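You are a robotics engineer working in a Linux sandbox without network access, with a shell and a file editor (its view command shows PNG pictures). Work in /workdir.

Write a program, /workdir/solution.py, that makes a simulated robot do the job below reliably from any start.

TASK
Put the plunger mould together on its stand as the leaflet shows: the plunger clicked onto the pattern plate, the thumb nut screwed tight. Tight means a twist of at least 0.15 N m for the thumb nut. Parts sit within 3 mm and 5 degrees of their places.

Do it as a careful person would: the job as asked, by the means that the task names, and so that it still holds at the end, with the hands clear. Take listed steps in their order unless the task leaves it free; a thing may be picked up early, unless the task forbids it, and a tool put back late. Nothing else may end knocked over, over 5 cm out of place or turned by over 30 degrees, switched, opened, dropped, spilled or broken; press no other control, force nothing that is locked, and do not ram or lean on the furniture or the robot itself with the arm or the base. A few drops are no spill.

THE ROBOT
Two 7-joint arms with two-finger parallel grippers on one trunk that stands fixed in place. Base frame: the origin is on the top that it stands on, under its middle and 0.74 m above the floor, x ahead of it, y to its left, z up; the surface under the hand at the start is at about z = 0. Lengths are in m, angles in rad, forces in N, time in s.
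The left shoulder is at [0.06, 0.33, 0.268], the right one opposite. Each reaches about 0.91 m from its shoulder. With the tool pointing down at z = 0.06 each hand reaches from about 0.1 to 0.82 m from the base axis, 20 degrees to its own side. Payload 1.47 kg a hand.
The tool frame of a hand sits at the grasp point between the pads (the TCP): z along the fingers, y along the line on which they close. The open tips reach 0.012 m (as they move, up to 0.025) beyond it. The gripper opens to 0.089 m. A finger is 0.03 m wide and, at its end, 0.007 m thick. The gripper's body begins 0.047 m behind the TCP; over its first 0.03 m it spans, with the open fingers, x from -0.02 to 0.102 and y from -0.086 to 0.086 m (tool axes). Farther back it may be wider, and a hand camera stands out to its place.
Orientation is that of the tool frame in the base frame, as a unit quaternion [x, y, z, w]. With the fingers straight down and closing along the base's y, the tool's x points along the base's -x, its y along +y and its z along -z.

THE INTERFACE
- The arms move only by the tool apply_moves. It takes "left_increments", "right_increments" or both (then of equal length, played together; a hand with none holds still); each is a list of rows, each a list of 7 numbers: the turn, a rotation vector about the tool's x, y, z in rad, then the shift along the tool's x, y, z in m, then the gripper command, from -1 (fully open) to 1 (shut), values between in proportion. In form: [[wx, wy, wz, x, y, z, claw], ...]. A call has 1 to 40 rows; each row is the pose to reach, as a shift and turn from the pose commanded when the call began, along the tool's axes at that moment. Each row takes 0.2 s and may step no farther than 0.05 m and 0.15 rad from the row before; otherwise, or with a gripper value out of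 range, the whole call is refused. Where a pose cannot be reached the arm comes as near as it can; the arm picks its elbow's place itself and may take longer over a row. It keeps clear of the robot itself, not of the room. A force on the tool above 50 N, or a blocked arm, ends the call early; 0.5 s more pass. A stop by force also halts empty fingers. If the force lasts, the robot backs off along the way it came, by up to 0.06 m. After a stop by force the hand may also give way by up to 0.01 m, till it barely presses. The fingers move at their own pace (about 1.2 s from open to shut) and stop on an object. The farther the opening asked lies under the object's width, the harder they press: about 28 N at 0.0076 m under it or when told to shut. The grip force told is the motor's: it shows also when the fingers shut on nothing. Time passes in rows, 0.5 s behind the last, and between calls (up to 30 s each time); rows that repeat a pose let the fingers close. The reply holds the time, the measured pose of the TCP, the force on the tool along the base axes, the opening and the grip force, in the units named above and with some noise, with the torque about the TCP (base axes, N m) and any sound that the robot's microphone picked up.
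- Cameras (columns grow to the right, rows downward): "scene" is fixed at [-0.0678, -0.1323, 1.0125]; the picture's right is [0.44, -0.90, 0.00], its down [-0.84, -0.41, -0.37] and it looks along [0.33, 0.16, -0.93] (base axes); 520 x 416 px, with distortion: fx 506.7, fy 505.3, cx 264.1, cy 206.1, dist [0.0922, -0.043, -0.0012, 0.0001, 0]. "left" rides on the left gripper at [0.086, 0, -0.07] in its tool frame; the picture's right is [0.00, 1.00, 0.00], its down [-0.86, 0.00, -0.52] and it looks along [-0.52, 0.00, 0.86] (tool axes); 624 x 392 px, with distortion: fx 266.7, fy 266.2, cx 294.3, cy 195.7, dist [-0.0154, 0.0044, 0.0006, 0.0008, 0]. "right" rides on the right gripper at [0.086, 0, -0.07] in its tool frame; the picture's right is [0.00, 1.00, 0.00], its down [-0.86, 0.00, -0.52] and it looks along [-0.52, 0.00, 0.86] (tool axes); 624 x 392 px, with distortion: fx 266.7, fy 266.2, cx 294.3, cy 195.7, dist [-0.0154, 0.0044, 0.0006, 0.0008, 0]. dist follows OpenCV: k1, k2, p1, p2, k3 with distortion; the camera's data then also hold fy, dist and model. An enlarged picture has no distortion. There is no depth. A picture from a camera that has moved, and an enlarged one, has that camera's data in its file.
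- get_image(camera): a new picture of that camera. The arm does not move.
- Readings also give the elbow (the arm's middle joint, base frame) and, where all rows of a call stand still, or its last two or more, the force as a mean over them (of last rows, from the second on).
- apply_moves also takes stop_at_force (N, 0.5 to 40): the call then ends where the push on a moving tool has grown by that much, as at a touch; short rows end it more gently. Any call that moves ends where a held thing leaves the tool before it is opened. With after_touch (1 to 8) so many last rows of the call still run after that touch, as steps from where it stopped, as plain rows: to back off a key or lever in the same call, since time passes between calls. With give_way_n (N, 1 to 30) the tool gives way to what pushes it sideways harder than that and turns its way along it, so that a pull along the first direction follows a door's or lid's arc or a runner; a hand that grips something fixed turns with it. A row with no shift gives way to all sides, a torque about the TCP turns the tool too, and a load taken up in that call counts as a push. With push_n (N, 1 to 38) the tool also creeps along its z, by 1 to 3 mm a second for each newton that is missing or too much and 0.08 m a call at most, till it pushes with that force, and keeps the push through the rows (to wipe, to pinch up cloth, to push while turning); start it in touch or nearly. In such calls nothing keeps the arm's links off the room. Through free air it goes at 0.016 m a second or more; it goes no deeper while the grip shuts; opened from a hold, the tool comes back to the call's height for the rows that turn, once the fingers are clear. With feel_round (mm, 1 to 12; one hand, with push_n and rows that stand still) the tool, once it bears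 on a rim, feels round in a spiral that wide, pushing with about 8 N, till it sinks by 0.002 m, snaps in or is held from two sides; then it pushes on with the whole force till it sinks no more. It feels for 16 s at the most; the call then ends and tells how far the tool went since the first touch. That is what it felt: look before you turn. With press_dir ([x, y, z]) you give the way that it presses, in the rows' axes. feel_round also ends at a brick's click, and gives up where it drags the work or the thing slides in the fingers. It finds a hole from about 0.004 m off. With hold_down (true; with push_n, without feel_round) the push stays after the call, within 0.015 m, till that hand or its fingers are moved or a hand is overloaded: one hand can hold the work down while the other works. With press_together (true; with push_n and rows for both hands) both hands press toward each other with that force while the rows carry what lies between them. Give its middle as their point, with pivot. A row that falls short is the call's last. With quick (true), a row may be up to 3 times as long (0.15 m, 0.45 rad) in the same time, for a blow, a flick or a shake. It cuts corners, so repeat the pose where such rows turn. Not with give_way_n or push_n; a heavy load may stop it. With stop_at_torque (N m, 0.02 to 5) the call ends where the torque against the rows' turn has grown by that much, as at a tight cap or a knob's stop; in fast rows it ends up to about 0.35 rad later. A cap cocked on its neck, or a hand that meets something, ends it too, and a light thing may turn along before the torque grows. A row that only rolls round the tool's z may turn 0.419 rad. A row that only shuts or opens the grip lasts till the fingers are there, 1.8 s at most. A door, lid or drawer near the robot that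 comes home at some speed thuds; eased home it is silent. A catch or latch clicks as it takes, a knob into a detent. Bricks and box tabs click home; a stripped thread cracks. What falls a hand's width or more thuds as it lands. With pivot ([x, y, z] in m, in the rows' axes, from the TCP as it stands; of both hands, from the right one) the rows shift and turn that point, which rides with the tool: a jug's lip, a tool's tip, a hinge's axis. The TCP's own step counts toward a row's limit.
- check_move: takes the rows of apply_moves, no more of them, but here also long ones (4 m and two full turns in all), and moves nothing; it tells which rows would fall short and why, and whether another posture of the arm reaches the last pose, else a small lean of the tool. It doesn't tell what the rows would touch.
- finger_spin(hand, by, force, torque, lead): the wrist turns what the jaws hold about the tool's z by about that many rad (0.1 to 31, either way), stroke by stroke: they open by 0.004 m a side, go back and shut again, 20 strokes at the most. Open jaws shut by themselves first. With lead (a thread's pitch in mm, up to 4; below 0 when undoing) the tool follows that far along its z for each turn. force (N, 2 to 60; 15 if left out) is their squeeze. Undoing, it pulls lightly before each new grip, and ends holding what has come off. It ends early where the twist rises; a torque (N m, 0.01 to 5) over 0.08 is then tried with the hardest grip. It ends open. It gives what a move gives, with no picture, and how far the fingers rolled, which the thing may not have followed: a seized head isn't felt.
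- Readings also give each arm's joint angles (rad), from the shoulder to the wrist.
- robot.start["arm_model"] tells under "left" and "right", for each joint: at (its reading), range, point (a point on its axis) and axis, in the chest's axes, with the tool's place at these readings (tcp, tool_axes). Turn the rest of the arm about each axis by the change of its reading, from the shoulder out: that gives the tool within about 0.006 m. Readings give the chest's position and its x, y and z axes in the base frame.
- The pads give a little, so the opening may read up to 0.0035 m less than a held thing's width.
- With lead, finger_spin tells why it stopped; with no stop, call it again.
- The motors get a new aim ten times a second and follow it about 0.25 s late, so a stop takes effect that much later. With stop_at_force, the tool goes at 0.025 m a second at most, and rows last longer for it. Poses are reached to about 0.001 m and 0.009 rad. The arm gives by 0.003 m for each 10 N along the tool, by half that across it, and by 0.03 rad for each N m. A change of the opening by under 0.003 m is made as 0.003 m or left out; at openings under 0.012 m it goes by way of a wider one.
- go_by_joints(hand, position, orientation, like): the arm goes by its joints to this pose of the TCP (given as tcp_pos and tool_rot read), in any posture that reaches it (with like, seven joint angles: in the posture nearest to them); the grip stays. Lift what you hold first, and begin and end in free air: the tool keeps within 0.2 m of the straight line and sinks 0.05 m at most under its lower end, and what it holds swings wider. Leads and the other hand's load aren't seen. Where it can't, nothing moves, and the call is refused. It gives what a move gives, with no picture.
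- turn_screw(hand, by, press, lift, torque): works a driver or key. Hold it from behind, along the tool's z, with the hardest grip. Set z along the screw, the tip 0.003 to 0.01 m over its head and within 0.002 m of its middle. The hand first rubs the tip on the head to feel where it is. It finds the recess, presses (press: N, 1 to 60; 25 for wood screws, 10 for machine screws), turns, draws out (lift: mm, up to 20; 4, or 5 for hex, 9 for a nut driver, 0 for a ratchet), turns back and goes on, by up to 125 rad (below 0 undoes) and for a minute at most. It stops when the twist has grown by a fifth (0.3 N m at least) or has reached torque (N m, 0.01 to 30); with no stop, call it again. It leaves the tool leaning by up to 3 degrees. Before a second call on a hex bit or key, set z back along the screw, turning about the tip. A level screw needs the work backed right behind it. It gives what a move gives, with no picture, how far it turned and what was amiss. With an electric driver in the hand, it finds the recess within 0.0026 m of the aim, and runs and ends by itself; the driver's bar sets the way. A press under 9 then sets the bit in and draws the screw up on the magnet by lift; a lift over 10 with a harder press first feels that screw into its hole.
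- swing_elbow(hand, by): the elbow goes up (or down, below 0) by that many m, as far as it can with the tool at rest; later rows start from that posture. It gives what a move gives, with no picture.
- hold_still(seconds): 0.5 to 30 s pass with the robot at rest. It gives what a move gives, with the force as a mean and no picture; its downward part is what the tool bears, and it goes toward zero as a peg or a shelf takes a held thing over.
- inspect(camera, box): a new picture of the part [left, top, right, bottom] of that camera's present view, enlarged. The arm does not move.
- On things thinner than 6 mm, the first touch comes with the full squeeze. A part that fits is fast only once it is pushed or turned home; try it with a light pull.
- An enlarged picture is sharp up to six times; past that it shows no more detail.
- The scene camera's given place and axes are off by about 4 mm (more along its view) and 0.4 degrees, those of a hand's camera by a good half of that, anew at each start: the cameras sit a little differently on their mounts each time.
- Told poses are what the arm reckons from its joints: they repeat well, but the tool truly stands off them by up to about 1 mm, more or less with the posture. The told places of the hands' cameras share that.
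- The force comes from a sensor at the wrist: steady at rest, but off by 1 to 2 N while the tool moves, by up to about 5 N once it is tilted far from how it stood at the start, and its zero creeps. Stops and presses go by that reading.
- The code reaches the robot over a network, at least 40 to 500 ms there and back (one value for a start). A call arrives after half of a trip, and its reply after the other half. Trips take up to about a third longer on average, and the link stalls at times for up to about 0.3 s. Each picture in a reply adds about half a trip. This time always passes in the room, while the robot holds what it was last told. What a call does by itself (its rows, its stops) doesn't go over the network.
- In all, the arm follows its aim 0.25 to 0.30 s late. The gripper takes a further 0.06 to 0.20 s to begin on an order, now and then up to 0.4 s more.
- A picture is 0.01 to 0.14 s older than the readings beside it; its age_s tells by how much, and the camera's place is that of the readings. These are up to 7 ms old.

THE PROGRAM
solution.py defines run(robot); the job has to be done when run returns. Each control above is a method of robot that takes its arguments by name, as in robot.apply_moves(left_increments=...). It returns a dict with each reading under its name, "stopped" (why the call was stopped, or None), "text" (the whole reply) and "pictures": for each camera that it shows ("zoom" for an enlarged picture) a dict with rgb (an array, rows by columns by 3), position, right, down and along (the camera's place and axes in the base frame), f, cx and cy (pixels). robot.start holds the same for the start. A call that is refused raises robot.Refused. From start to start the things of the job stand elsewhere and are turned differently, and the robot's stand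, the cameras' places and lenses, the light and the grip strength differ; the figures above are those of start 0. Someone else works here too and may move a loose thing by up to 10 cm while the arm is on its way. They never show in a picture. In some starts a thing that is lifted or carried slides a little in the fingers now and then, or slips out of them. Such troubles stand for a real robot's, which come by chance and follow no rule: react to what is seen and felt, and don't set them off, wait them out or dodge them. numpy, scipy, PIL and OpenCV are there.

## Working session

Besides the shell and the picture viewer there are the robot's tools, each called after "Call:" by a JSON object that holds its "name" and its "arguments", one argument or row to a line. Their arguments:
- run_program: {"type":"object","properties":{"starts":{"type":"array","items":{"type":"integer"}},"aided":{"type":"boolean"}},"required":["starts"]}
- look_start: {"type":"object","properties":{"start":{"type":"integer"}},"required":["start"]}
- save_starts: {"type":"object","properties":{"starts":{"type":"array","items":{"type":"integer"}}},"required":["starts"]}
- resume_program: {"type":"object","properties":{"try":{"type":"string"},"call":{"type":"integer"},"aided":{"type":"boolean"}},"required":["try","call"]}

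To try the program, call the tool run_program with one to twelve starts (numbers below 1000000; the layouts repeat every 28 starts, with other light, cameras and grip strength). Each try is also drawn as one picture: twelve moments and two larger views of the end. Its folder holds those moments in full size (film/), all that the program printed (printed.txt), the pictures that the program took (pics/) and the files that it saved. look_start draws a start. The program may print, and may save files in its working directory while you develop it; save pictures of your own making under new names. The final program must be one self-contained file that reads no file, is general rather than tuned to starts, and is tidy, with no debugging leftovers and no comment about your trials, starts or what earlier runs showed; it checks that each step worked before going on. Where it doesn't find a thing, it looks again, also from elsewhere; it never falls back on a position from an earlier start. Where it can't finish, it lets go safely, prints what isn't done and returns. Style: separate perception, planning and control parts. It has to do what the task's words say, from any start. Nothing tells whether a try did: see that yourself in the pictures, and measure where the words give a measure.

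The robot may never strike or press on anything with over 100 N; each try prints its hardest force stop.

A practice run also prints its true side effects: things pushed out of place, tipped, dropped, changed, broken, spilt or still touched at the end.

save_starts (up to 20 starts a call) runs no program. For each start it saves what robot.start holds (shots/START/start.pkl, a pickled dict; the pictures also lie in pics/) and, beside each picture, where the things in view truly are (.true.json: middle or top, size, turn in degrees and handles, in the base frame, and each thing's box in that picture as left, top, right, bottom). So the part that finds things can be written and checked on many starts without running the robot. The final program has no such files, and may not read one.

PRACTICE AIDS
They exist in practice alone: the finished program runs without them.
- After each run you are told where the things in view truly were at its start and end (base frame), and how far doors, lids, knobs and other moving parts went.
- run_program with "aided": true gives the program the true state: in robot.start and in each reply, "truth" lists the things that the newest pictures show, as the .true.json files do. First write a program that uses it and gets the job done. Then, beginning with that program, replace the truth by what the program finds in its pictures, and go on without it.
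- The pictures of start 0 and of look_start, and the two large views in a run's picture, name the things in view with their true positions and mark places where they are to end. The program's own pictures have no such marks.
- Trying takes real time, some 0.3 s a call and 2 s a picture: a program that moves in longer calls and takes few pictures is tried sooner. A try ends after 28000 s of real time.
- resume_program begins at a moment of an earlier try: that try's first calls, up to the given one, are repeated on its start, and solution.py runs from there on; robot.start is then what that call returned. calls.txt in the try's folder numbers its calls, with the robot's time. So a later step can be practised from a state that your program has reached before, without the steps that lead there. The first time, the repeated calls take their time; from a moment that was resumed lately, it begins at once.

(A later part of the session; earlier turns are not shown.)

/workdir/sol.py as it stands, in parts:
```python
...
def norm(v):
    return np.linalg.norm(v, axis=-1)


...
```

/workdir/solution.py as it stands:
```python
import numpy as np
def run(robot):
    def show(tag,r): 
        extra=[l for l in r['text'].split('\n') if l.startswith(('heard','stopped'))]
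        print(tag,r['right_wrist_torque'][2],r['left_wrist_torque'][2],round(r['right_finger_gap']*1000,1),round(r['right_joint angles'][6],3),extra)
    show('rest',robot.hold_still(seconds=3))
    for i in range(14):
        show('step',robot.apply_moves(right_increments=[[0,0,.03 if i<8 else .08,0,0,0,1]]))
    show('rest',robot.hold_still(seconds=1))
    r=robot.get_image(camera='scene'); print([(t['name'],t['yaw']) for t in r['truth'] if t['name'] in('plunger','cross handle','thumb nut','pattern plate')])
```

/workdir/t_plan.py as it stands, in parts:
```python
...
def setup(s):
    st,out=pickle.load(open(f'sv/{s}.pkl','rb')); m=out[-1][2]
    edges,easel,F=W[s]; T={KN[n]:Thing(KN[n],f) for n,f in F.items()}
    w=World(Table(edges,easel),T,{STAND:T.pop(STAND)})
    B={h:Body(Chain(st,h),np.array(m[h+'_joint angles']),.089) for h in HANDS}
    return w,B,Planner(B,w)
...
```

```bash
cd /workdir; cat src/25_fit.py src/27_measure.py; cat hooks.py build.py t_plan.py rec.py
```

```text
# =============================================================================
# Perception: measuring close up, by fitting edges
# =============================================================================

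def along_polygon(corners, spacing=0.0012):
    """Points on a closed polygon's sides, and the sides' directions."""
    sides = [(np.linspace(a, b, 2 * int(np.clip(norm(b - a) / spacing, 1, 30)) + 1)[1::2], unit(b - a))
             for a, b in zip(corners, np.roll(corners, -1, 0))]
    return np.concatenate([points for points, _ in sides]), np.concatenate([way + 0 * points for points, way in sides])


def edges_of(thing, eye):
    """Points on a thing's edges and on its outline from the eye, with the edges' directions."""
    kind = thing.kind
    eye = (eye - place_of(thing.frame)) @ thing.frame[:3, :3]
    rings = [kind.ring(*corner) for corner in kind.outline]
    polygons = [ring for ring, corner in zip(rings, kind.outline_mm) if corner not in kind.blunt_mm] + kind.holes()
    for (low, high), corner in zip(itertools.pairwise(rings), kind.outline_mm):
        if high[0, 2] - low[0, 2] > 0.005 and corner not in kind.blunt_mm:
            aside = np.arctan2(np.cross(eye, low - eye)[:, 2], -(low - eye)[:, :2] @ eye[:2])
            polygons += [np.array([low[i], high[i]]) for i in (range(4) if kind.sides else (aside.argmin(), aside.argmax()))]
    found = [along_polygon(polygon) if len(polygon) > 2 else [half[:len(half) // 2] for half in along_polygon(polygon)]
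             for polygon in polygons]
    points, ways = (np.concatenate(column) for column in zip(*found))
    return carry(thing.frame, points), ways @ thing.frame[:3, :3].T


def unobstructed(points, eye, things):
    """Which points the eye sees past the things."""
    rays = points[:, None] + unit(eye - points)[:, None] * np.r_[0.0005, 0.001, np.arange(0.002, 0.15, 0.002)][:, None]
    return ~np.any([thing.contains(rays, 0.00015).any(1) for thing in things] + [points[:, 2] < -0.004], 0)


def finger_blocks(tool, gap):
    """The fingers as things, a little oversize."""
    finger = Kind("finger", "", ((20, 0), (20, 70)), sides=(0.017, 0.008))
    return [Thing(finger, tool @ shift([0, side * (gap / 2 + 0.0072), finger_reach(gap) - 0.069])) for side in (-1, 1)]


class Slopes:
    """How fast a picture's colours change, across any direction."""

    def __init__(self, picture, gaps=0):
        """Dark gaps up to so many pixels wide, as between a spring's turns, are filled in first."""
        self.picture = picture
        colour = picture.log_colour(0.9)
        if gaps:
            disc = cv2.getStructuringElement(cv2.MORPH_ELLIPSE, (int(gaps) | 1,) * 2)
            colour = cv2.GaussianBlur(cv2.morphologyEx(colour, cv2.MORPH_CLOSE, disc), (0, 0), 0.7)
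        channels = np.dstack([colour.mean(-1), colour[..., 0] - colour[..., 1], colour[..., 2] - colour[..., 1]])
        self.down, self.right = (np.ascontiguousarray(slope) for slope in np.gradient(channels, axis=(0, 1)))

    def across(self, pixels, normals):
        """The slope at pixels (n, k, 2) along their normals (n, 2)."""
        return norm(sample(self.right, pixels) * normals[:, None, :1] + sample(self.down, pixels) * normals[:, None, 1:])

    def lay(self, points, ways):
        """The pixels of edge points, and the edges' normals there."""
        pixels = self.picture.project(points)
        return pixels, unit(self.picture.project(points + 1e-4 * ways) - pixels)[:, ::-1] * (1, -1)

    def best_slide(self, points, ways, reach):
        """The shift in pixels, up to reach, that lays most points on edges, and how well."""
        pixels, normals = self.lay(points, ways)
        best = np.zeros(2)
        for span, step, stride in ((reach, 2, max(1, len(points) // 150)), (2, 1, 1)):
            slides = best + np.array(list(itertools.product(np.arange(-(span // step), span // step + 1) * step, repeat=2)))
            slope = self.across(pixels[::stride, None] + slides, normals[::stride])
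            merit = (slope ** 2 / (slope ** 2 + 0.02 ** 2)).mean(0)
            best = slides[merit.argmax()]
        return merit.max(), best

    def nearest(self, pixels, normals, reach):
        """For each point, how far along its normal the likeliest edge lies, and that edge's slope."""
        offsets = np.arange(-2 * reach, 2 * reach + 0.1, 0.5)
        slope = self.across(pixels[:, None] + offsets[:, None] * normals[:, None], normals)
        before, here, after = slope[:, :-2], slope[:, 1:-1], slope[:, 2:]
        merit = (here >= before) * (here > after) * here / (here + 0.02) * np.exp(-0.5 * (offsets[1:-1] / reach) ** 2)
        peak = np.arange(len(pixels)), merit.argmax(1)
        fraction = 0.5 * (before - after)[peak] / np.minimum((before - 2 * here + after)[peak], -1e-9)
        return offsets[1:-1][peak[1]] + 0.5 * np.clip(fraction, -1, 1), here[peak] * (merit[peak] > 0)


def fit_edges(slopes, model, pivot, doubts, reach, starts=np.zeros((1, 6))):
    """The motion that lays a model on a picture's edges, and the share of its edges that are then found.

    The model gives its visible edge points for a motion. The pivot is a frame, and doubts says how far the model
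    may have shifted along (m) and turned about (rad) its axes. The search goes reach (m) sideways from each start.
    """
    picture = slopes.picture
    reach = int(reach * picture.focal[0] / picture.depth(place_of(pivot))) + 1

    def motion(state):
        return pivot @ shift(state[:3]) @ turn(state[3:]) @ inverse(pivot)

    def visible(state, border):
        points, ways = model(motion(state))
        keep = picture.inside(picture.project(points), border) & (norm(np.cross(ways, unit(points - picture.position))) > 0.1)
        return points[keep], ways[keep]

    def refined(state, start, points, normals, offsets, weights):
        here = picture.project(points)
        back = carry(inverse(motion(state)), points)
        rates = np.array([np.sum((picture.project(carry(motion(state + step), back)) - here) * normals, 1) / 1e-5
                          for step in 1e-5 * np.eye(6)]).T
        weights = weights * min(1.0, 60 / max(weights.sum(), 1))
        prior = 1 / np.maximum(doubts, 1e-6) ** 2
        return state + np.linalg.solve(rates.T * weights @ rates + np.diag(prior), rates.T * weights @ offsets - prior * (state - start))

    tries = []
    for start in starts:
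        points, ways = visible(start, 0)
        if len(points) > 15:
            tries.append((*slopes.best_slide(points, ways, reach), start, points, ways))
    if not tries:
        return np.eye(4), 0.0
    _, slide, start, points, ways = max(tries, key=lambda found: found[0])
    normals = slopes.lay(points, ways)[1]
    state = refined(start, start, points, normals, normals @ slide, np.ones(len(points)))
    for window in (4, 3, 3, 2, 1.5, 1.5):
        points, ways = visible(state, 4)
        if len(points) < 15:
            return np.eye(4), 0.0
        pixels, normals = slopes.lay(points, ways)
        offsets, slope = slopes.nearest(pixels, normals, window)
        weights = slope ** 2 / (slope ** 2 + 0.012 ** 2) / (1 + (offsets / (0.6 * window)) ** 2)
        state = refined(state, start, points, normals, offsets, weights)
    return motion(state), np.mean((np.abs(offsets) < 1.6) & (slope > 0.008))


def measure(picture, things, blockers, pivot, doubts, reach, starts=np.zeros((1, 6))):
    """The motion that brings things, as one body, to where a close picture shows them; and how well they fit."""
    def model(motion):
        moved = [thing.moved(motion) for thing in things]
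        points, ways = (np.concatenate(column) for column in zip(*(edges_of(thing, picture.position) for thing in moved)))
        keep = unobstructed(points, picture.position, moved + blockers)
        return points[keep], ways[keep]

    gaps = 0.0035 * picture.focal[0] / picture.depth(things[0].middle) if things[0].kind is SPRING else 0
    return fit_edges(Slopes(picture, gaps), model, pivot, np.asarray(doubts), reach, starts)



# Edges of an open finger in the tool frame, with y counted from its pad (mm).
FINGER_EDGES = (((15.1, 2.5, 11.2), (15.1, 6, 11.2)), ((11.1, -.12, 11.27), (-9.9, -.08, 11.27)),
                ((-12.9, -.63, 7.3), (-12.9, -.67, -15.7)), ((15.1, 7.35, 9.3), (15.1, 7.37, .3)))
GOOD_FIT = 0.5


def camera_mount(pictures, gap):
    """Where a hand's camera truly sits, from the open fingers in pictures with different backgrounds."""
    edges = np.array(FINGER_EDGES) / 1000 + Y * gap / 2
    edges = np.r_[edges, edges * (1, -1, 1)]
    points = np.concatenate([np.linspace(a, b, 12) for a, b in edges])
    ways = np.repeat(unit(edges[:, 1] - edges[:, 0]), 12, 0)
    brightest = Picture({**pictures[0], "rgb": np.max([data["rgb"] for data in pictures], 0) + 100.0}, CAMERA)
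    starts = np.arange(-0.0105, 0.011, 0.0015)[:, None] * np.r_[unit(Z * 0.012 - place_of(CAMERA)), 0, 0, 0]
    motion, share = fit_edges(Slopes(brightest), lambda motion: (carry(motion, points), ways @ motion[:3, :3].T),
                              shift(Z * 0.012), np.array([0.004] * 3 + [0.002] * 3), 0.008, starts)
    return inverse(motion) @ CAMERA if share > 0.7 else CAMERA


def steps(axis, values):
    """Starts for a fit that differ in one of its six figures."""
    return np.outer(values, np.eye(6)[axis])


def measure_resting(picture, part, blockers):
    """A part on the table, or None if it is not about there."""
    turns = part.kind.sides or part.rest not in (UPRIGHT, UPSIDE_DOWN)
    starts = steps(5, (0, -0.08, 0.08, -0.16, 0.16) if turns else (0, -0.2, 0.2, 0.4) if part.kind.lobes else (0,))
    doubts = (0.01, 0.01, 0.0005, 0.003, 0.003, 0.2 if turns or part.kind.lobes else 0)
    motion, share = measure(picture, [part], blockers, shift(part.middle), doubts, 0.013, starts)
    return part.moved(motion) if share > GOOD_FIT else None


def measure_held(picture, part, tool, gap, blockers):
    """A part between the pads, where it may have slid or swung; or None."""
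    pads = tool @ shift(Z * (finger_reach(gap) - 0.01))
    starts = np.r_[steps(4, (0, -0.1, 0.1, -0.2, 0.2)), steps(2, (0.004, 0.008))]
    doubts = (0.004, 0.0005, 0.004, 0.004, 0.03, 0.004)
    motion, share = measure(picture, [part], blockers + finger_blocks(tool, gap), pads, doubts, 0.008, starts)
    return part.moved(motion) if share > GOOD_FIT else None


def measure_mould(picture, parts, blockers, reach):
    """How far parts of the mould stand aside of where they were thought to be, or None."""
    top = max((part.top for part in parts), key=lambda point: point[2])
    motion, share = measure(picture, parts, blockers, shift(top), (0.01, 0.01, 0.0005, 0.003, 0.003, 0), reach)
    return (carry(motion, [top])[0] - top) * (1, 1, 0) if share > GOOD_FIT else None


def measure_height(picture, part, blockers):
    """A part on the mould's axis at the height at which it sits, or None."""
    doubts = (0.0007, 0.0007, 0.01, 0.01, 0.01, 0.1 if part.kind.sides or part.kind.lobes else 0)
    motion, share = measure(picture, [part], blockers, shift(part.middle), doubts, 0.002, steps(2, np.arange(0, 0.031, 0.003)))
    return part.moved(motion) if share > GOOD_FIT else None


def measure_yaw(picture, part, blockers, period):
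    """A bar or the square shank as it is turned about the mould's axis, or None."""
    motion, share = measure(picture, [part], blockers, shift(part.middle), (0.001, 0.001, 0.0005, 0.003, 0.003, 0.2), 0.001,
                            steps(5, np.linspace(-period / 2, period / 2, round(period / 0.09), endpoint=False)))
    return part.moved(motion) if share > GOOD_FIT else None
import pickle, time, traceback
np.set_printoptions(precision=1, suppress=True, linewidth=200)
NAMES={STAND:'mould stand',PLATE:'pattern plate',PLUNGER:'plunger',BARREL:'mould barrel',SPRING:'coil spring',COLLAR:'spring collar',HANDLE:'cross handle',NUT:'thumb nut',BLOCK:'peg block',TUB:'sealed corn starch tub'}
DEV={'truth':{},'t':0,'n':0,'rec':[],'log':[],'job':None}
def log(*a):
    DEV['log'].append(f"[{DEV['n']} {DEV['t']:.0f}] "+' '.join(map(str,a)))
def say(*a):
    log(*a); print(DEV['log'][-1])
_call=Rig.call
def call(self,control,**kw):
    DEV['n']+=1
    try: r=_call(self,control,**kw)
    except Trouble as e: say('REFUSED',control,e); raise
    DEV['t']=r.get('t',DEV['t'])
    if 'truth' in r and control in('inspect','get_image'): DEV['truth']={t['name']:t for t in r['truth']}
    if control not in('inspect','get_image','hold_still'):
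        h=kw.get('hand') or ('left' if 'left_increments' in kw else 'right'); a=self.arms[h]
        extra=[l for l in r['text'].split('\n') if l and not l.startswith(('t:','left_','right_','chest ','left joints allow','right joints allow','stops so','hardest'))]
        o={k:v for k,v in kw.items() if k in('stop_at_force','push_n','feel_round','stop_at_torque')}
        log(h[0],control[:5],len(kw.get(h+'_increments',[])),o or '','p',a.tool[:3,3]*1000,'F',a.force,'T',(a.torque*100).round(),'g',round(a.body.gap*1000,1),
            *([f"dq {np.abs(a.body.joints-kw['like']).max():.2f}"] if 'like' in kw else []),*[e[:150] for e in extra])
    return r
Rig.call=call
def plain(t): return (t.kind.name,t.frame) if t.kind.name!='finger' else ('finger',t.frame)
def spy(name):
    f=globals()[name]
    def g(picture,part,*a):
        DEV['share']=None; out=f(picture,part,*a)
        ps=part if isinstance(part,list) else [part]
        DEV['rec'].append(dict(fn=name,n=DEV['n'],rgb=picture.rgb,position=picture.position,axes=picture.axes,focal=picture.focal,centre=picture.centre,
            parts=[plain(p) for p in ps],args=[[plain(t) for t in x] if isinstance(x,list) else x for x in a],truth=DEV['truth'],islist=isinstance(part,list)))
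        m=f"{name[8:]} {ps[-1].kind.name} share {DEV['share']:.2f}"
        if isinstance(out,Thing):
            m+=f" moved {(out.middle-part.middle)*1000} tilt {np.degrees(out.tilt):.1f}"
            t=DEV['truth'].get(NAMES.get(out.kind))
            if out.kind is SHANK and 'plunger' in DEV['truth']: m+=f" yawerr {wrap(np.degrees(out.yaw)-DEV['truth']['plunger']['yaw'],90):.0f}"
            if t: m+=f" err {(out.middle-t['centre'])*1000} truetilt {t['tilt']}"+(f" yawerr {wrap(np.degrees(out.yaw)-t['yaw'],180):.0f}" if out.kind.sides else '')
        elif out is not None:
            m+=f" moved {out*1000}"; t=DEV['truth'].get(NAMES.get(ps[-1].kind))
            if t: m+=f" err {(ps[-1].middle+out-t['centre'])*1000}"
        else: m+=' NONE'
        log(m); return out
    globals()[name]=g
_measure=measure
def measure(*a):
    r=_measure(*a); DEV['share']=r[1]; return r
for n in [n for n in list(globals()) if n.startswith('measure_')]: spy(n)
_transfer=Planner.transfer
def transfer(self,part):
    t=_transfer(self,part); log('PLAN',part.kind.name,t.pick.hand,t.grip.slant,f'{t.pick.cost:.1f} {t.drop.cost:.1f}','final' if t.final else t.drop.part.middle*1000); return t
Planner.transfer=transfer
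_tight=Planner.tightening
def tightening(self,y):
    h,t=_tight(self,y); log('PLAN hold',h.hand,f'{np.degrees(angle_between(axis_of(h.poses[-1]),-Z)):.0f} {h.cost:.1f} {t.cost:.1f} yaw {np.degrees(y):.0f} to {np.degrees(h.part.yaw):.0f}'); return h,t
Planner.tightening=tightening
_init=Trouble.__init__
def init(self,*a): _init(self,*a); log('TROUBLE',*a)
Trouble.__init__=init
_run=run
def run(robot):
    try: _run(robot)
    except Exception: say(traceback.format_exc()[-500:])
    finally:
        print('calls',DEV['n'],'t',DEV['t'],'cpu',round(time.process_time()))
        open('log.txt','w').write('\n'.join(DEV['log'])+'\n')
        for r in DEV['rec']: r['rgb']=cv2.imencode('.png',r['rgb'])[1]
        pickle.dump(DEV['rec'],open('rec.pkl','wb'))
import glob,sys
src=''.join(open(f).read() for f in sorted(glob.glob('/workdir/src/*.py')))
open('/workdir/sol.py','w').write(src.rstrip('\n')+'\n')
if len(sys.argv)>1:
    extra=''.join(open(f).read() for f in sys.argv[1:] if f!='final')
    open('/workdir/solution.py','w').write(src.rstrip('\n')+'\n'+('\n\n'+extra if extra else ''))
from dev import *
W=pickle.load(open('worlds.pkl','rb')); KN={k.name:k for k in NAMES}
def setup(s):
    st,out=pickle.load(open(f'sv/{s}.pkl','rb')); m=out[-1][2]
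    edges,easel,F=W[s]; T={KN[n]:Thing(KN[n],f) for n,f in F.items()}
    w=World(Table(edges,easel),T,{STAND:T.pop(STAND)})
    B={h:Body(Chain(st,h),np.array(m[h+'_joint angles']),.089) for h in HANDS}
    return w,B,Planner(B,w)
def goto(P,B,site):
    o=other(site.hand); msg=''
    for g in P.retreats(o,site.postures):
        if g is B[o].joints: break
        p=P.path(o,g)
        if p is not None: B[o].joints=g; msg+='w'; break
    else: msg+='NOWAY'
    p=P.path(site.hand,site.postures[0]); B[site.hand].joints=site.postures[0]
    return msg+('NOPATH' if p is None else str(len(p)))
def job(s,perturb=None):
    w,B,P=setup(s); t0=time.time(); msg=f'{s}:'
    if perturb: perturb(w)
    for k in PARTS:
        for i in range(6):
            try: t=P.transfer(w.loose[k])
            except Trouble as e: msg+=f' !!{e}'; w.loose.pop(k); w.mould[k]=w.seated(k); break
            kk=t.pick.part.kind; b=B[t.pick.hand]; b.gap=t.grip.opening; a=goto(P,B,t.pick); b.load=Thing(kk,inverse(t.pick.poses[-1])@t.pick.part.frame); w.loose.pop(kk); msg+="*"*(kk is not k)
            a+='/'+goto(P,B,t.drop); b.load=None
            msg+=f" {k.name.split()[-1][:4] if i==0 else '>'}{t.pick.hand[0].upper()}{t.grip.slant}({t.pick.cost:.1f},{t.drop.cost:.1f};{a})"
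            if t.final: w.mould[k]=t.drop.part; b.joints=t.drop.postures[3]; break
            w.loose[kk]=t.drop.part
    try:
        h,t=P.tightening(w.mould[HANDLE].yaw); B[t.hand].gap=.042; B[h.hand].gap=.04; a=goto(P,B,t); p=P.path(h.hand,h.postures[0])
        msg+=f" hold{h.hand[0].upper()}{np.degrees(angle_between(axis_of(h.poses[-1]),-Z)):.0f}{'u' if h.poses[-1][2,0]>0 else 'd'}({h.cost:.1f},{t.cost:.1f};{a},{'NOPATH' if p is None else len(p)})"
    except Trouble as e: msg+=f' !!{e}'
    print(msg,f'{time.time()-t0:.0f}s',flush=True)
if __name__=='__main__':
    for s in (map(int,sys.argv[1:]) if sys.argv[1:] else range(28)): job(s)
from dev import *
import sol,glob
KN={k.name:k for k in list(NAMES)+[SHANK]}; KN['finger']=finger_blocks(np.eye(4),.05)[0].kind
def th(p): return Thing(KN[p[0]],p[1])
def load(d):
    out=[]
    for r in pickle.load(open(d+'/rec.pkl','rb')):
        p=Picture({'rgb':cv2.imdecode(r['rgb'],1),'f':r['focal'][0],'cx':r['centre'][0],'cy':r['centre'][1]},pose(r['axes'].T,r['position']))
        r['pic']=p; r['parts']=[th(x) for x in r['parts']]; r['args']=[[th(t) for t in x] if isinstance(x,list) else x for x in r['args']]; r['dir']=d; out.append(r)
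    return out
LAST={}
_m=sol.measure
def m(*a):
    r=_m(*a); LAST.update(motion=r[0],share=r[1],things=a[1],blockers=a[2]); return r
sol.measure=m
def redo(r): return getattr(sol,r['fn'])(r['pic'],r['parts'] if r['islist'] else r['parts'][0],*r['args'])
def show(r,k=.62):
    redo(r); im=drawfit(r['pic'],[t.moved(LAST['motion']) for t in LAST['things']],LAST['blockers'],k=k)
    cv2.putText(im,f"{r['dir'][5:]} {r['n']} {r['fn'][8:]} {LAST['share']:.2f}",(3,12),0,.45,(255,255,0),1); return im
if __name__=='__main__':
    R=[r for d in sys.argv[3].split(',') for dd in sorted(glob.glob('runs/'+d)) for r in load(dd)]
    for f in sys.argv[4:]: R=[r for r in R if any(x in f"{r['fn']} {r['parts'][-1].kind.name} #{r['n']}#" for x in f.split('|'))]
    grid([show(r,float(sys.argv[2])) for r in R[:24]],int(sys.argv[1]))
```

View /workdir/start0/pics/000_scene.png

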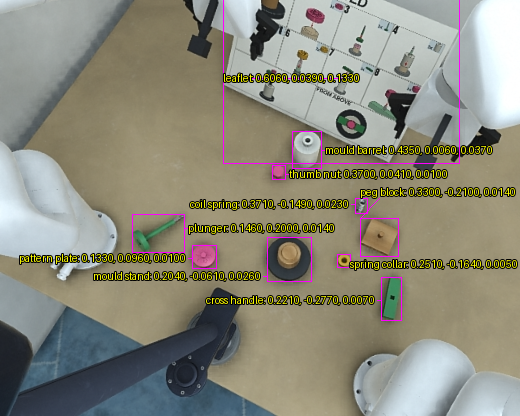

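```bash
cd /workdir; ls v | head -50; ls runs | tail -30; ls start0 start0/pics; cat dev.py
```

```text
a.png
b.png
c1.txt
c2.txt
p1.txt
p2.txt
014_start6
014_start7
014_start8
014_start9
015_start13
015_start14
015_start15
015_start16
015_start17
015_start18
015_start19
015_start20
015_start22
015_start23
015_start24
015_start26
016_start27
016_start31
017_start0
018_start0
018_start10
018_start11
018_start14
018_start2
018_start4
018_start6
018_start8
019_start0
020_start0
021_start8
start0:
pics

start0/pics:
000_left.json
000_left.png
000_right.json
000_right.png
000_scene.json
000_scene.png
from sol import *
import pickle,time,sys
np.set_printoptions(precision=3,suppress=True,linewidth=200)
def rballs(st,m):
    C=[];R=[]
    for h in HANDS:
        c=Chain(st,h); a,b=c.balls(np.array(m[h+'_joint angles']),np.r_[HAND_BODY,finger_balls(m[h+'_finger_gap'])]); C+=list(a);R+=list(b*1.1+.003)
        C.append(c.foot); R.append(.072)
    for a,b,r in MAST:
        for x in np.linspace(a,b,2+int(norm(np.subtract(a,b))/.02)): C.append(x);R.append(r+.005)
    return np.array(C),np.array(R)
def told(d): return Picture(d,pose(np.transpose([d['right'],d['down'],d['along']]),d['position']))
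def views(s):
    st,out=pickle.load(open(f'sv/{s}.pkl','rb')); V=[]
    for hh in HANDS:
        ps=[(told(r['pictures'][h]),m) for h,r,m in out if h==hh]
        bal=white_balance([p for p,m in ps]); V+=[View(p,bal,rballs(st,m)) for p,m in ps]; V[-1].bal=bal
    T={}
    for r in [st]+[r for h,r,m in out]:
        for t in r['truth']: T[t['name']]=t
    return st,V,T
def classmap(v):
    im=v.picture.rgb//3
    for n,c in (('table',(120,100,60)),('floor',(0,0,200)),('grey',(230,230,230)),('dark or wood',(0,160,160)),('wood',(255,120,0)),('pink',(255,0,200)),('yellow',(255,255,0)),('green',(0,255,0))): im[v.masks[n]]=c
    return im
def grid(ims,c,out='v/a.png'):
    ims=list(ims); ims+=[ims[0]*0]*(-len(ims)%c)
    cv2.imwrite(out,np.vstack([np.hstack(ims[i:i+c]) for i in range(0,len(ims),c)])[...,::-1])
NAMES={STAND:'mould stand',PLATE:'pattern plate',PLUNGER:'plunger',BARREL:'mould barrel',SPRING:'coil spring',COLLAR:'spring collar',HANDLE:'cross handle',NUT:'thumb nut',BLOCK:'peg block',TUB:'sealed corn starch tub'}
import json
def loadpic(f):
    p=json.load(open(f[:-4]+'.json')); p['rgb']=cv2.imread(f)[...,::-1].copy(); return p
def drawfit(pic,things,blockers=(),k=1.5,col=(255,0,0),im=None):
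    if im is None: im=cv2.resize(pic.rgb,None,fx=k,fy=k,interpolation=cv2.INTER_CUBIC)
    for t in things:
        P,_=edges_of(t,pic.position); P=P[unobstructed(P,pic.position,list(things)+list(blockers))]
        for u in (pic.project(P)+.5)*k-.5:
            if abs(u).max()<4000: cv2.circle(im,tuple(np.round(u*8).astype(int)),8,col,-1,cv2.LINE_AA,3)
    return im
```

```bash
cd /workdir; export OMP_NUM_THREADS=1 OPENBLAS_NUM_THREADS=1; cat > t_pos.py <<'E'
from t_plan import *
for s in range(28):
    w,B,P=setup(s)
    msg=f'{s:2d}:'
    for k,t in {**w.loose,**w.mould}.items():
        m=t.middle; d=[norm((m-f)[:2]) for f in ((.06,.33,0),(.06,-.33,0),(0,0,0))]
        if min(d[:2])<.2 or d[2]<.15: msg+=f" {k.name.split()[-1]}({m[0]:.2f},{m[1]:.2f}|{'LRM'[np.argmin(d)]}{min(d):.3f})"
    print(msg)
E
python build.py; python t_pos.py; cat t_probe.py | head -60; cat probe.py | head -80
```

```text
 0: plunger(0.15,0.20|L0.155) handle(0.22,-0.28|R0.170)
 1: nut(0.06,-0.13|M0.146) collar(0.17,-0.23|R0.145) plunger(0.12,0.14|M0.191) handle(0.24,-0.35|R0.177) spring(0.12,-0.02|M0.124)
 2: plate(0.16,0.30|L0.104) barrel(0.14,0.20|L0.152)
 3: tub(0.21,-0.36|R0.155) nut(0.16,0.33|L0.098) stand(0.10,0.06|M0.115)
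 4: plate(0.13,0.01|M0.126) handle(0.18,-0.32|R0.122) spring(0.23,-0.30|R0.173)
 5: collar(0.18,-0.20|R0.173) spring(0.14,-0.25|R0.110)
 6: tub(0.21,-0.35|R0.153) nut(0.22,0.36|L0.161) collar(0.23,0.27|L0.180)
 7: tub(0.21,-0.43|R0.179) collar(0.12,-0.06|M0.136) handle(0.09,0.12|M0.149)
 8: tub(0.21,-0.35|R0.154) nut(0.17,0.33|L0.107) collar(0.14,0.23|L0.128)
 9: tub(0.21,-0.35|R0.156) collar(0.05,0.08|M0.091) stand(0.18,0.28|L0.129)
10: plate(0.15,0.27|L0.109)
11: plate(0.15,0.24|L0.122)
12: plunger(0.24,0.27|L0.189)
13: nut(0.14,-0.03|M0.140) handle(0.22,-0.32|R0.158) barrel(0.14,0.19|L0.163)
14: nut(0.20,-0.45|R0.184) handle(0.20,-0.36|R0.139)
15: plate(0.20,0.29|L0.150)
16: tub(0.21,-0.35|R0.152) nut(0.12,0.05|M0.129) handle(-0.02,0.13|M0.131) spring(0.05,0.15|M0.161)
17: collar(0.18,-0.18|R0.189) plunger(0.10,-0.10|M0.141)
18: plate(0.04,0.18|L0.149) nut(0.16,-0.33|R0.103) collar(0.11,-0.17|R0.168) barrel(0.09,-0.07|M0.116)
19: tub(0.22,-0.35|R0.160) spring(0.07,0.23|L0.105) stand(0.22,0.26|L0.175)
20: collar(0.09,-0.11|M0.142) barrel(0.21,0.30|L0.153) stand(0.13,-0.01|M0.130)
21: collar(0.06,-0.08|M0.097) barrel(0.04,0.23|L0.105) stand(0.22,0.37|L0.163)
22: handle(0.17,-0.35|R0.113) stand(0.14,-0.18|R0.169)
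23: plunger(0.08,0.19|L0.139) barrel(0.13,0.04|M0.137) spring(0.16,-0.16|R0.198)
24: plate(0.10,-0.10|M0.139) plunger(0.16,0.25|L0.132)
25: plate(0.06,0.07|M0.091) handle(0.23,-0.26|R0.185) barrel(0.11,-0.06|M0.125) stand(0.14,0.15|L0.197)
26: collar(0.21,-0.34|R0.147) spring(0.10,-0.10|M0.146)
27: tub(0.21,-0.42|R0.177) collar(0.08,0.06|M0.099) handle(0.21,0.25|L0.173)
from dev import *
import re
st,out=pickle.load(open('runs/020_start0/probe.pkl','rb'))
C={h:Chain(st,h) for h in HANDS}
rows=[]
for o in out:
    m=re.search(r'\(row (\d+): ([^;]*); short by ([\d.]+) m',o['text'])
    h=o['hand']; c=C[h]
    k=int(m.group(1))-1-o['skip'] if m else len(o['poses']); why=m.group(2) if m else 'none'
    if k<1: continue
    q=o['joints'][h][None]; T0=c.tool(q[0]); d=inverse(T0)@o['poses'][0]
    for s in np.linspace(0,1,12)[1:]: q,ok=c.solve((T0@pose(Rotation.from_rotvec(rotation_vector(d)*s).as_matrix(),place_of(d)*s))[None],q)
    for p in o['poses'][:k]: q,ok=c.solve(p[None],q)
    if not ok[0]: continue
    tb=np.vstack([HAND_BODY,finger_balls(o['gaps'][h])]); ce,ra=c.balls(q[0],tb)
    links=np.r_[c.ball_links,np.full(len(HAND_BODY),7),np.full(len(tb)-len(HAND_BODY),8)]
    oc=C[other(h)]; oce,ora=oc.balls(o['joints'][other(h)],np.vstack([HAND_BODY,finger_balls(o['gaps'][other(h)])]))
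    def g(B,sel=links>=2,lab=None):
        D=norm(ce[sel,None]-B[:,:3])-ra[sel,None]-B[:,3]; i,j=np.unravel_index(D.argmin(),D.shape)
        return D.min(),int(np.nonzero(sel)[0][i]),int(links[sel][i]),ce[sel][i],j
    own=np.c_[ce,ra][links<=1]
    G={'mast':g(balls_along(MAST,.3)),'other':g(np.c_[oce,ora]),'own':g(own,links>=5),'ocol':g(balls_along([(oc.foot-Z*.1,oc.foot+.3*Z,0.001)],5))}
    rows.append((o['name'],why,G,links,k,len(c.ball_links)))
if __name__=='__main__':
  for name,key in (('otherfoot','ocol'),('mast','mast'),('ownfoot','own'),('hand','other')):
    print('==',name)
    for why in sorted({r[1] for r in rows if r[0]==name}):
        R=sorted([r for r in rows if r[0]==name and r[1]==why],key=lambda r:r[2][key][0])
        print(why[-22:],len(R),' '.join(f"{r[2][key][0]*1000:.0f}({r[2][key][2]}{'.'+str(r[2][key][1]-r[5]) if r[2][key][2]==7 else ''},z{r[2][key][3][2]*100:.0f}{',o'+str(links[r[2][key][4]]) if key=='other' else ''})" for r in R[:60]))
import pickle
def run(robot):
    job=Job(robot); job.first_look(); P=job.planner; rnd=np.random.default_rng(1); out=[]
    def probe(arm,lines):
        rows=[arm.miss(p) for p in lines]
        first=[r for r in np.linspace(0,rows[0],5)[1:-1]]
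        try: t=robot.check_move(**{arm.hand+'_increments':[[*map(float,r),arm.claw] for r in first+rows]})['text']
        except robot.Refused as e: t='REFUSED '+str(e)
        out.append(dict(hand=arm.hand,joints={h:a.body.joints for h,a in job.arms.items()},gaps={h:a.body.gap for h,a in job.arms.items()},poses=np.array(lines),text=t,skip=len(first)))
    for hand in HANDS:
        arm=job.arms[hand]; o=job.arms[other(hand)]; s=1 if hand=='left' else -1
        arm.open(0.04)
        # the other arm turned away
        far=min(P.resting[o.hand][P.room(o.hand,arm.body.balls()).travel_gap(P.resting[o.hand])>.02],key=lambda q: norm(place_of(o.body.chain.tool(q))-(0.2,-s*0.6,0.32)))
        job.travel(o.hand,far)
        for name,centre,stand in (('otherfoot',o.body.chain.foot,(0.3,-s*0.15,0.25)),('mast',np.zeros(3),(0.28,s*0.02,0.25)),('ownfoot',arm.body.chain.foot,(0.33,s*0.3,0.25))):
            for yaw0 in (0,2.1,-2.1):
                T=shift(stand)@turn(Z*yaw0)@turn(Y*np.pi)
                _,Q=arm.body.chain.postures(T[None]); Q=Q[arm.body.chain.slack(Q)>.3]
                if not len(Q) or not job.travel(hand,Q[0]): continue
                job.rig.rest()
                for k in range(14):
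                    b0=np.arctan2(*(np.array(stand)-centre)[1::-1]); d=heading(b0+rnd.uniform(-.7,.7))
                    R=turn(heading(rnd.uniform(0,6.3))*rnd.choice([0,0,.3,.7]))@turn(Z*(yaw0+rnd.uniform(-1,1)))@turn(Y*np.pi)
                    z=rnd.choice([.025,.025,.06,.19])
                    probe(arm,[shift(centre+d*r+Z*z)@R for r in np.arange(0.27,0.03,-0.007)]); out[-1]['name']=name
        arm.open(FULL_GAP)
        job.travel(hand,job.lookouts[hand])
    # hand against hand
    for hand in HANDS:
        arm=job.arms[hand]; o=job.arms[other(hand)]; s=1 if hand=='left' else -1
        job.travel(hand,job.lookouts[hand]); arm.open(0.04); o.open(0.04)
        for T in (shift((0.33,-s*0.05,0.25))@turn(Y*np.pi),shift((0.33,-s*0.05,0.25))@turn(X*s*1.3)@turn(Z*s*np.pi/2)@turn(Y*np.pi)):
            _,Q=o.body.chain.postures(T[None]); Q=Q[o.body.chain.slack(Q)>.3]
            job.travel(hand,min(P.resting[hand][P.room(hand,o.body.balls()).travel_gap(P.resting[hand])>.02],key=lambda q: norm(place_of(arm.body.chain.tool(q))-(0.35,s*0.3,0.32))))
            if not len(Q) or not job.travel(o.hand,Q[0]): continue
            job.rig.rest()
            for k in range(30):
                d=heading(s*np.pi/2+rnd.uniform(-1.2,1.2))
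                R=turn(heading(rnd.uniform(0,6.3))*rnd.choice([0,0,.3]))@turn(Z*rnd.uniform(-1.5,1.5))@arm.tool; R[:3,3]=0
                z=rnd.uniform(-.03,.12)
                probe(arm,[shift(place_of(o.tool)+d*r+Z*z)@R for r in np.arange(0.25,0.0,-0.007)]); out[-1]['name']='hand'
        job.travel(o.hand,job.lookouts[o.hand])
    pickle.dump((robot.start,out),open('probe.pkl','wb'))
    for o in out[:3]: print(o['text'][:700])
```

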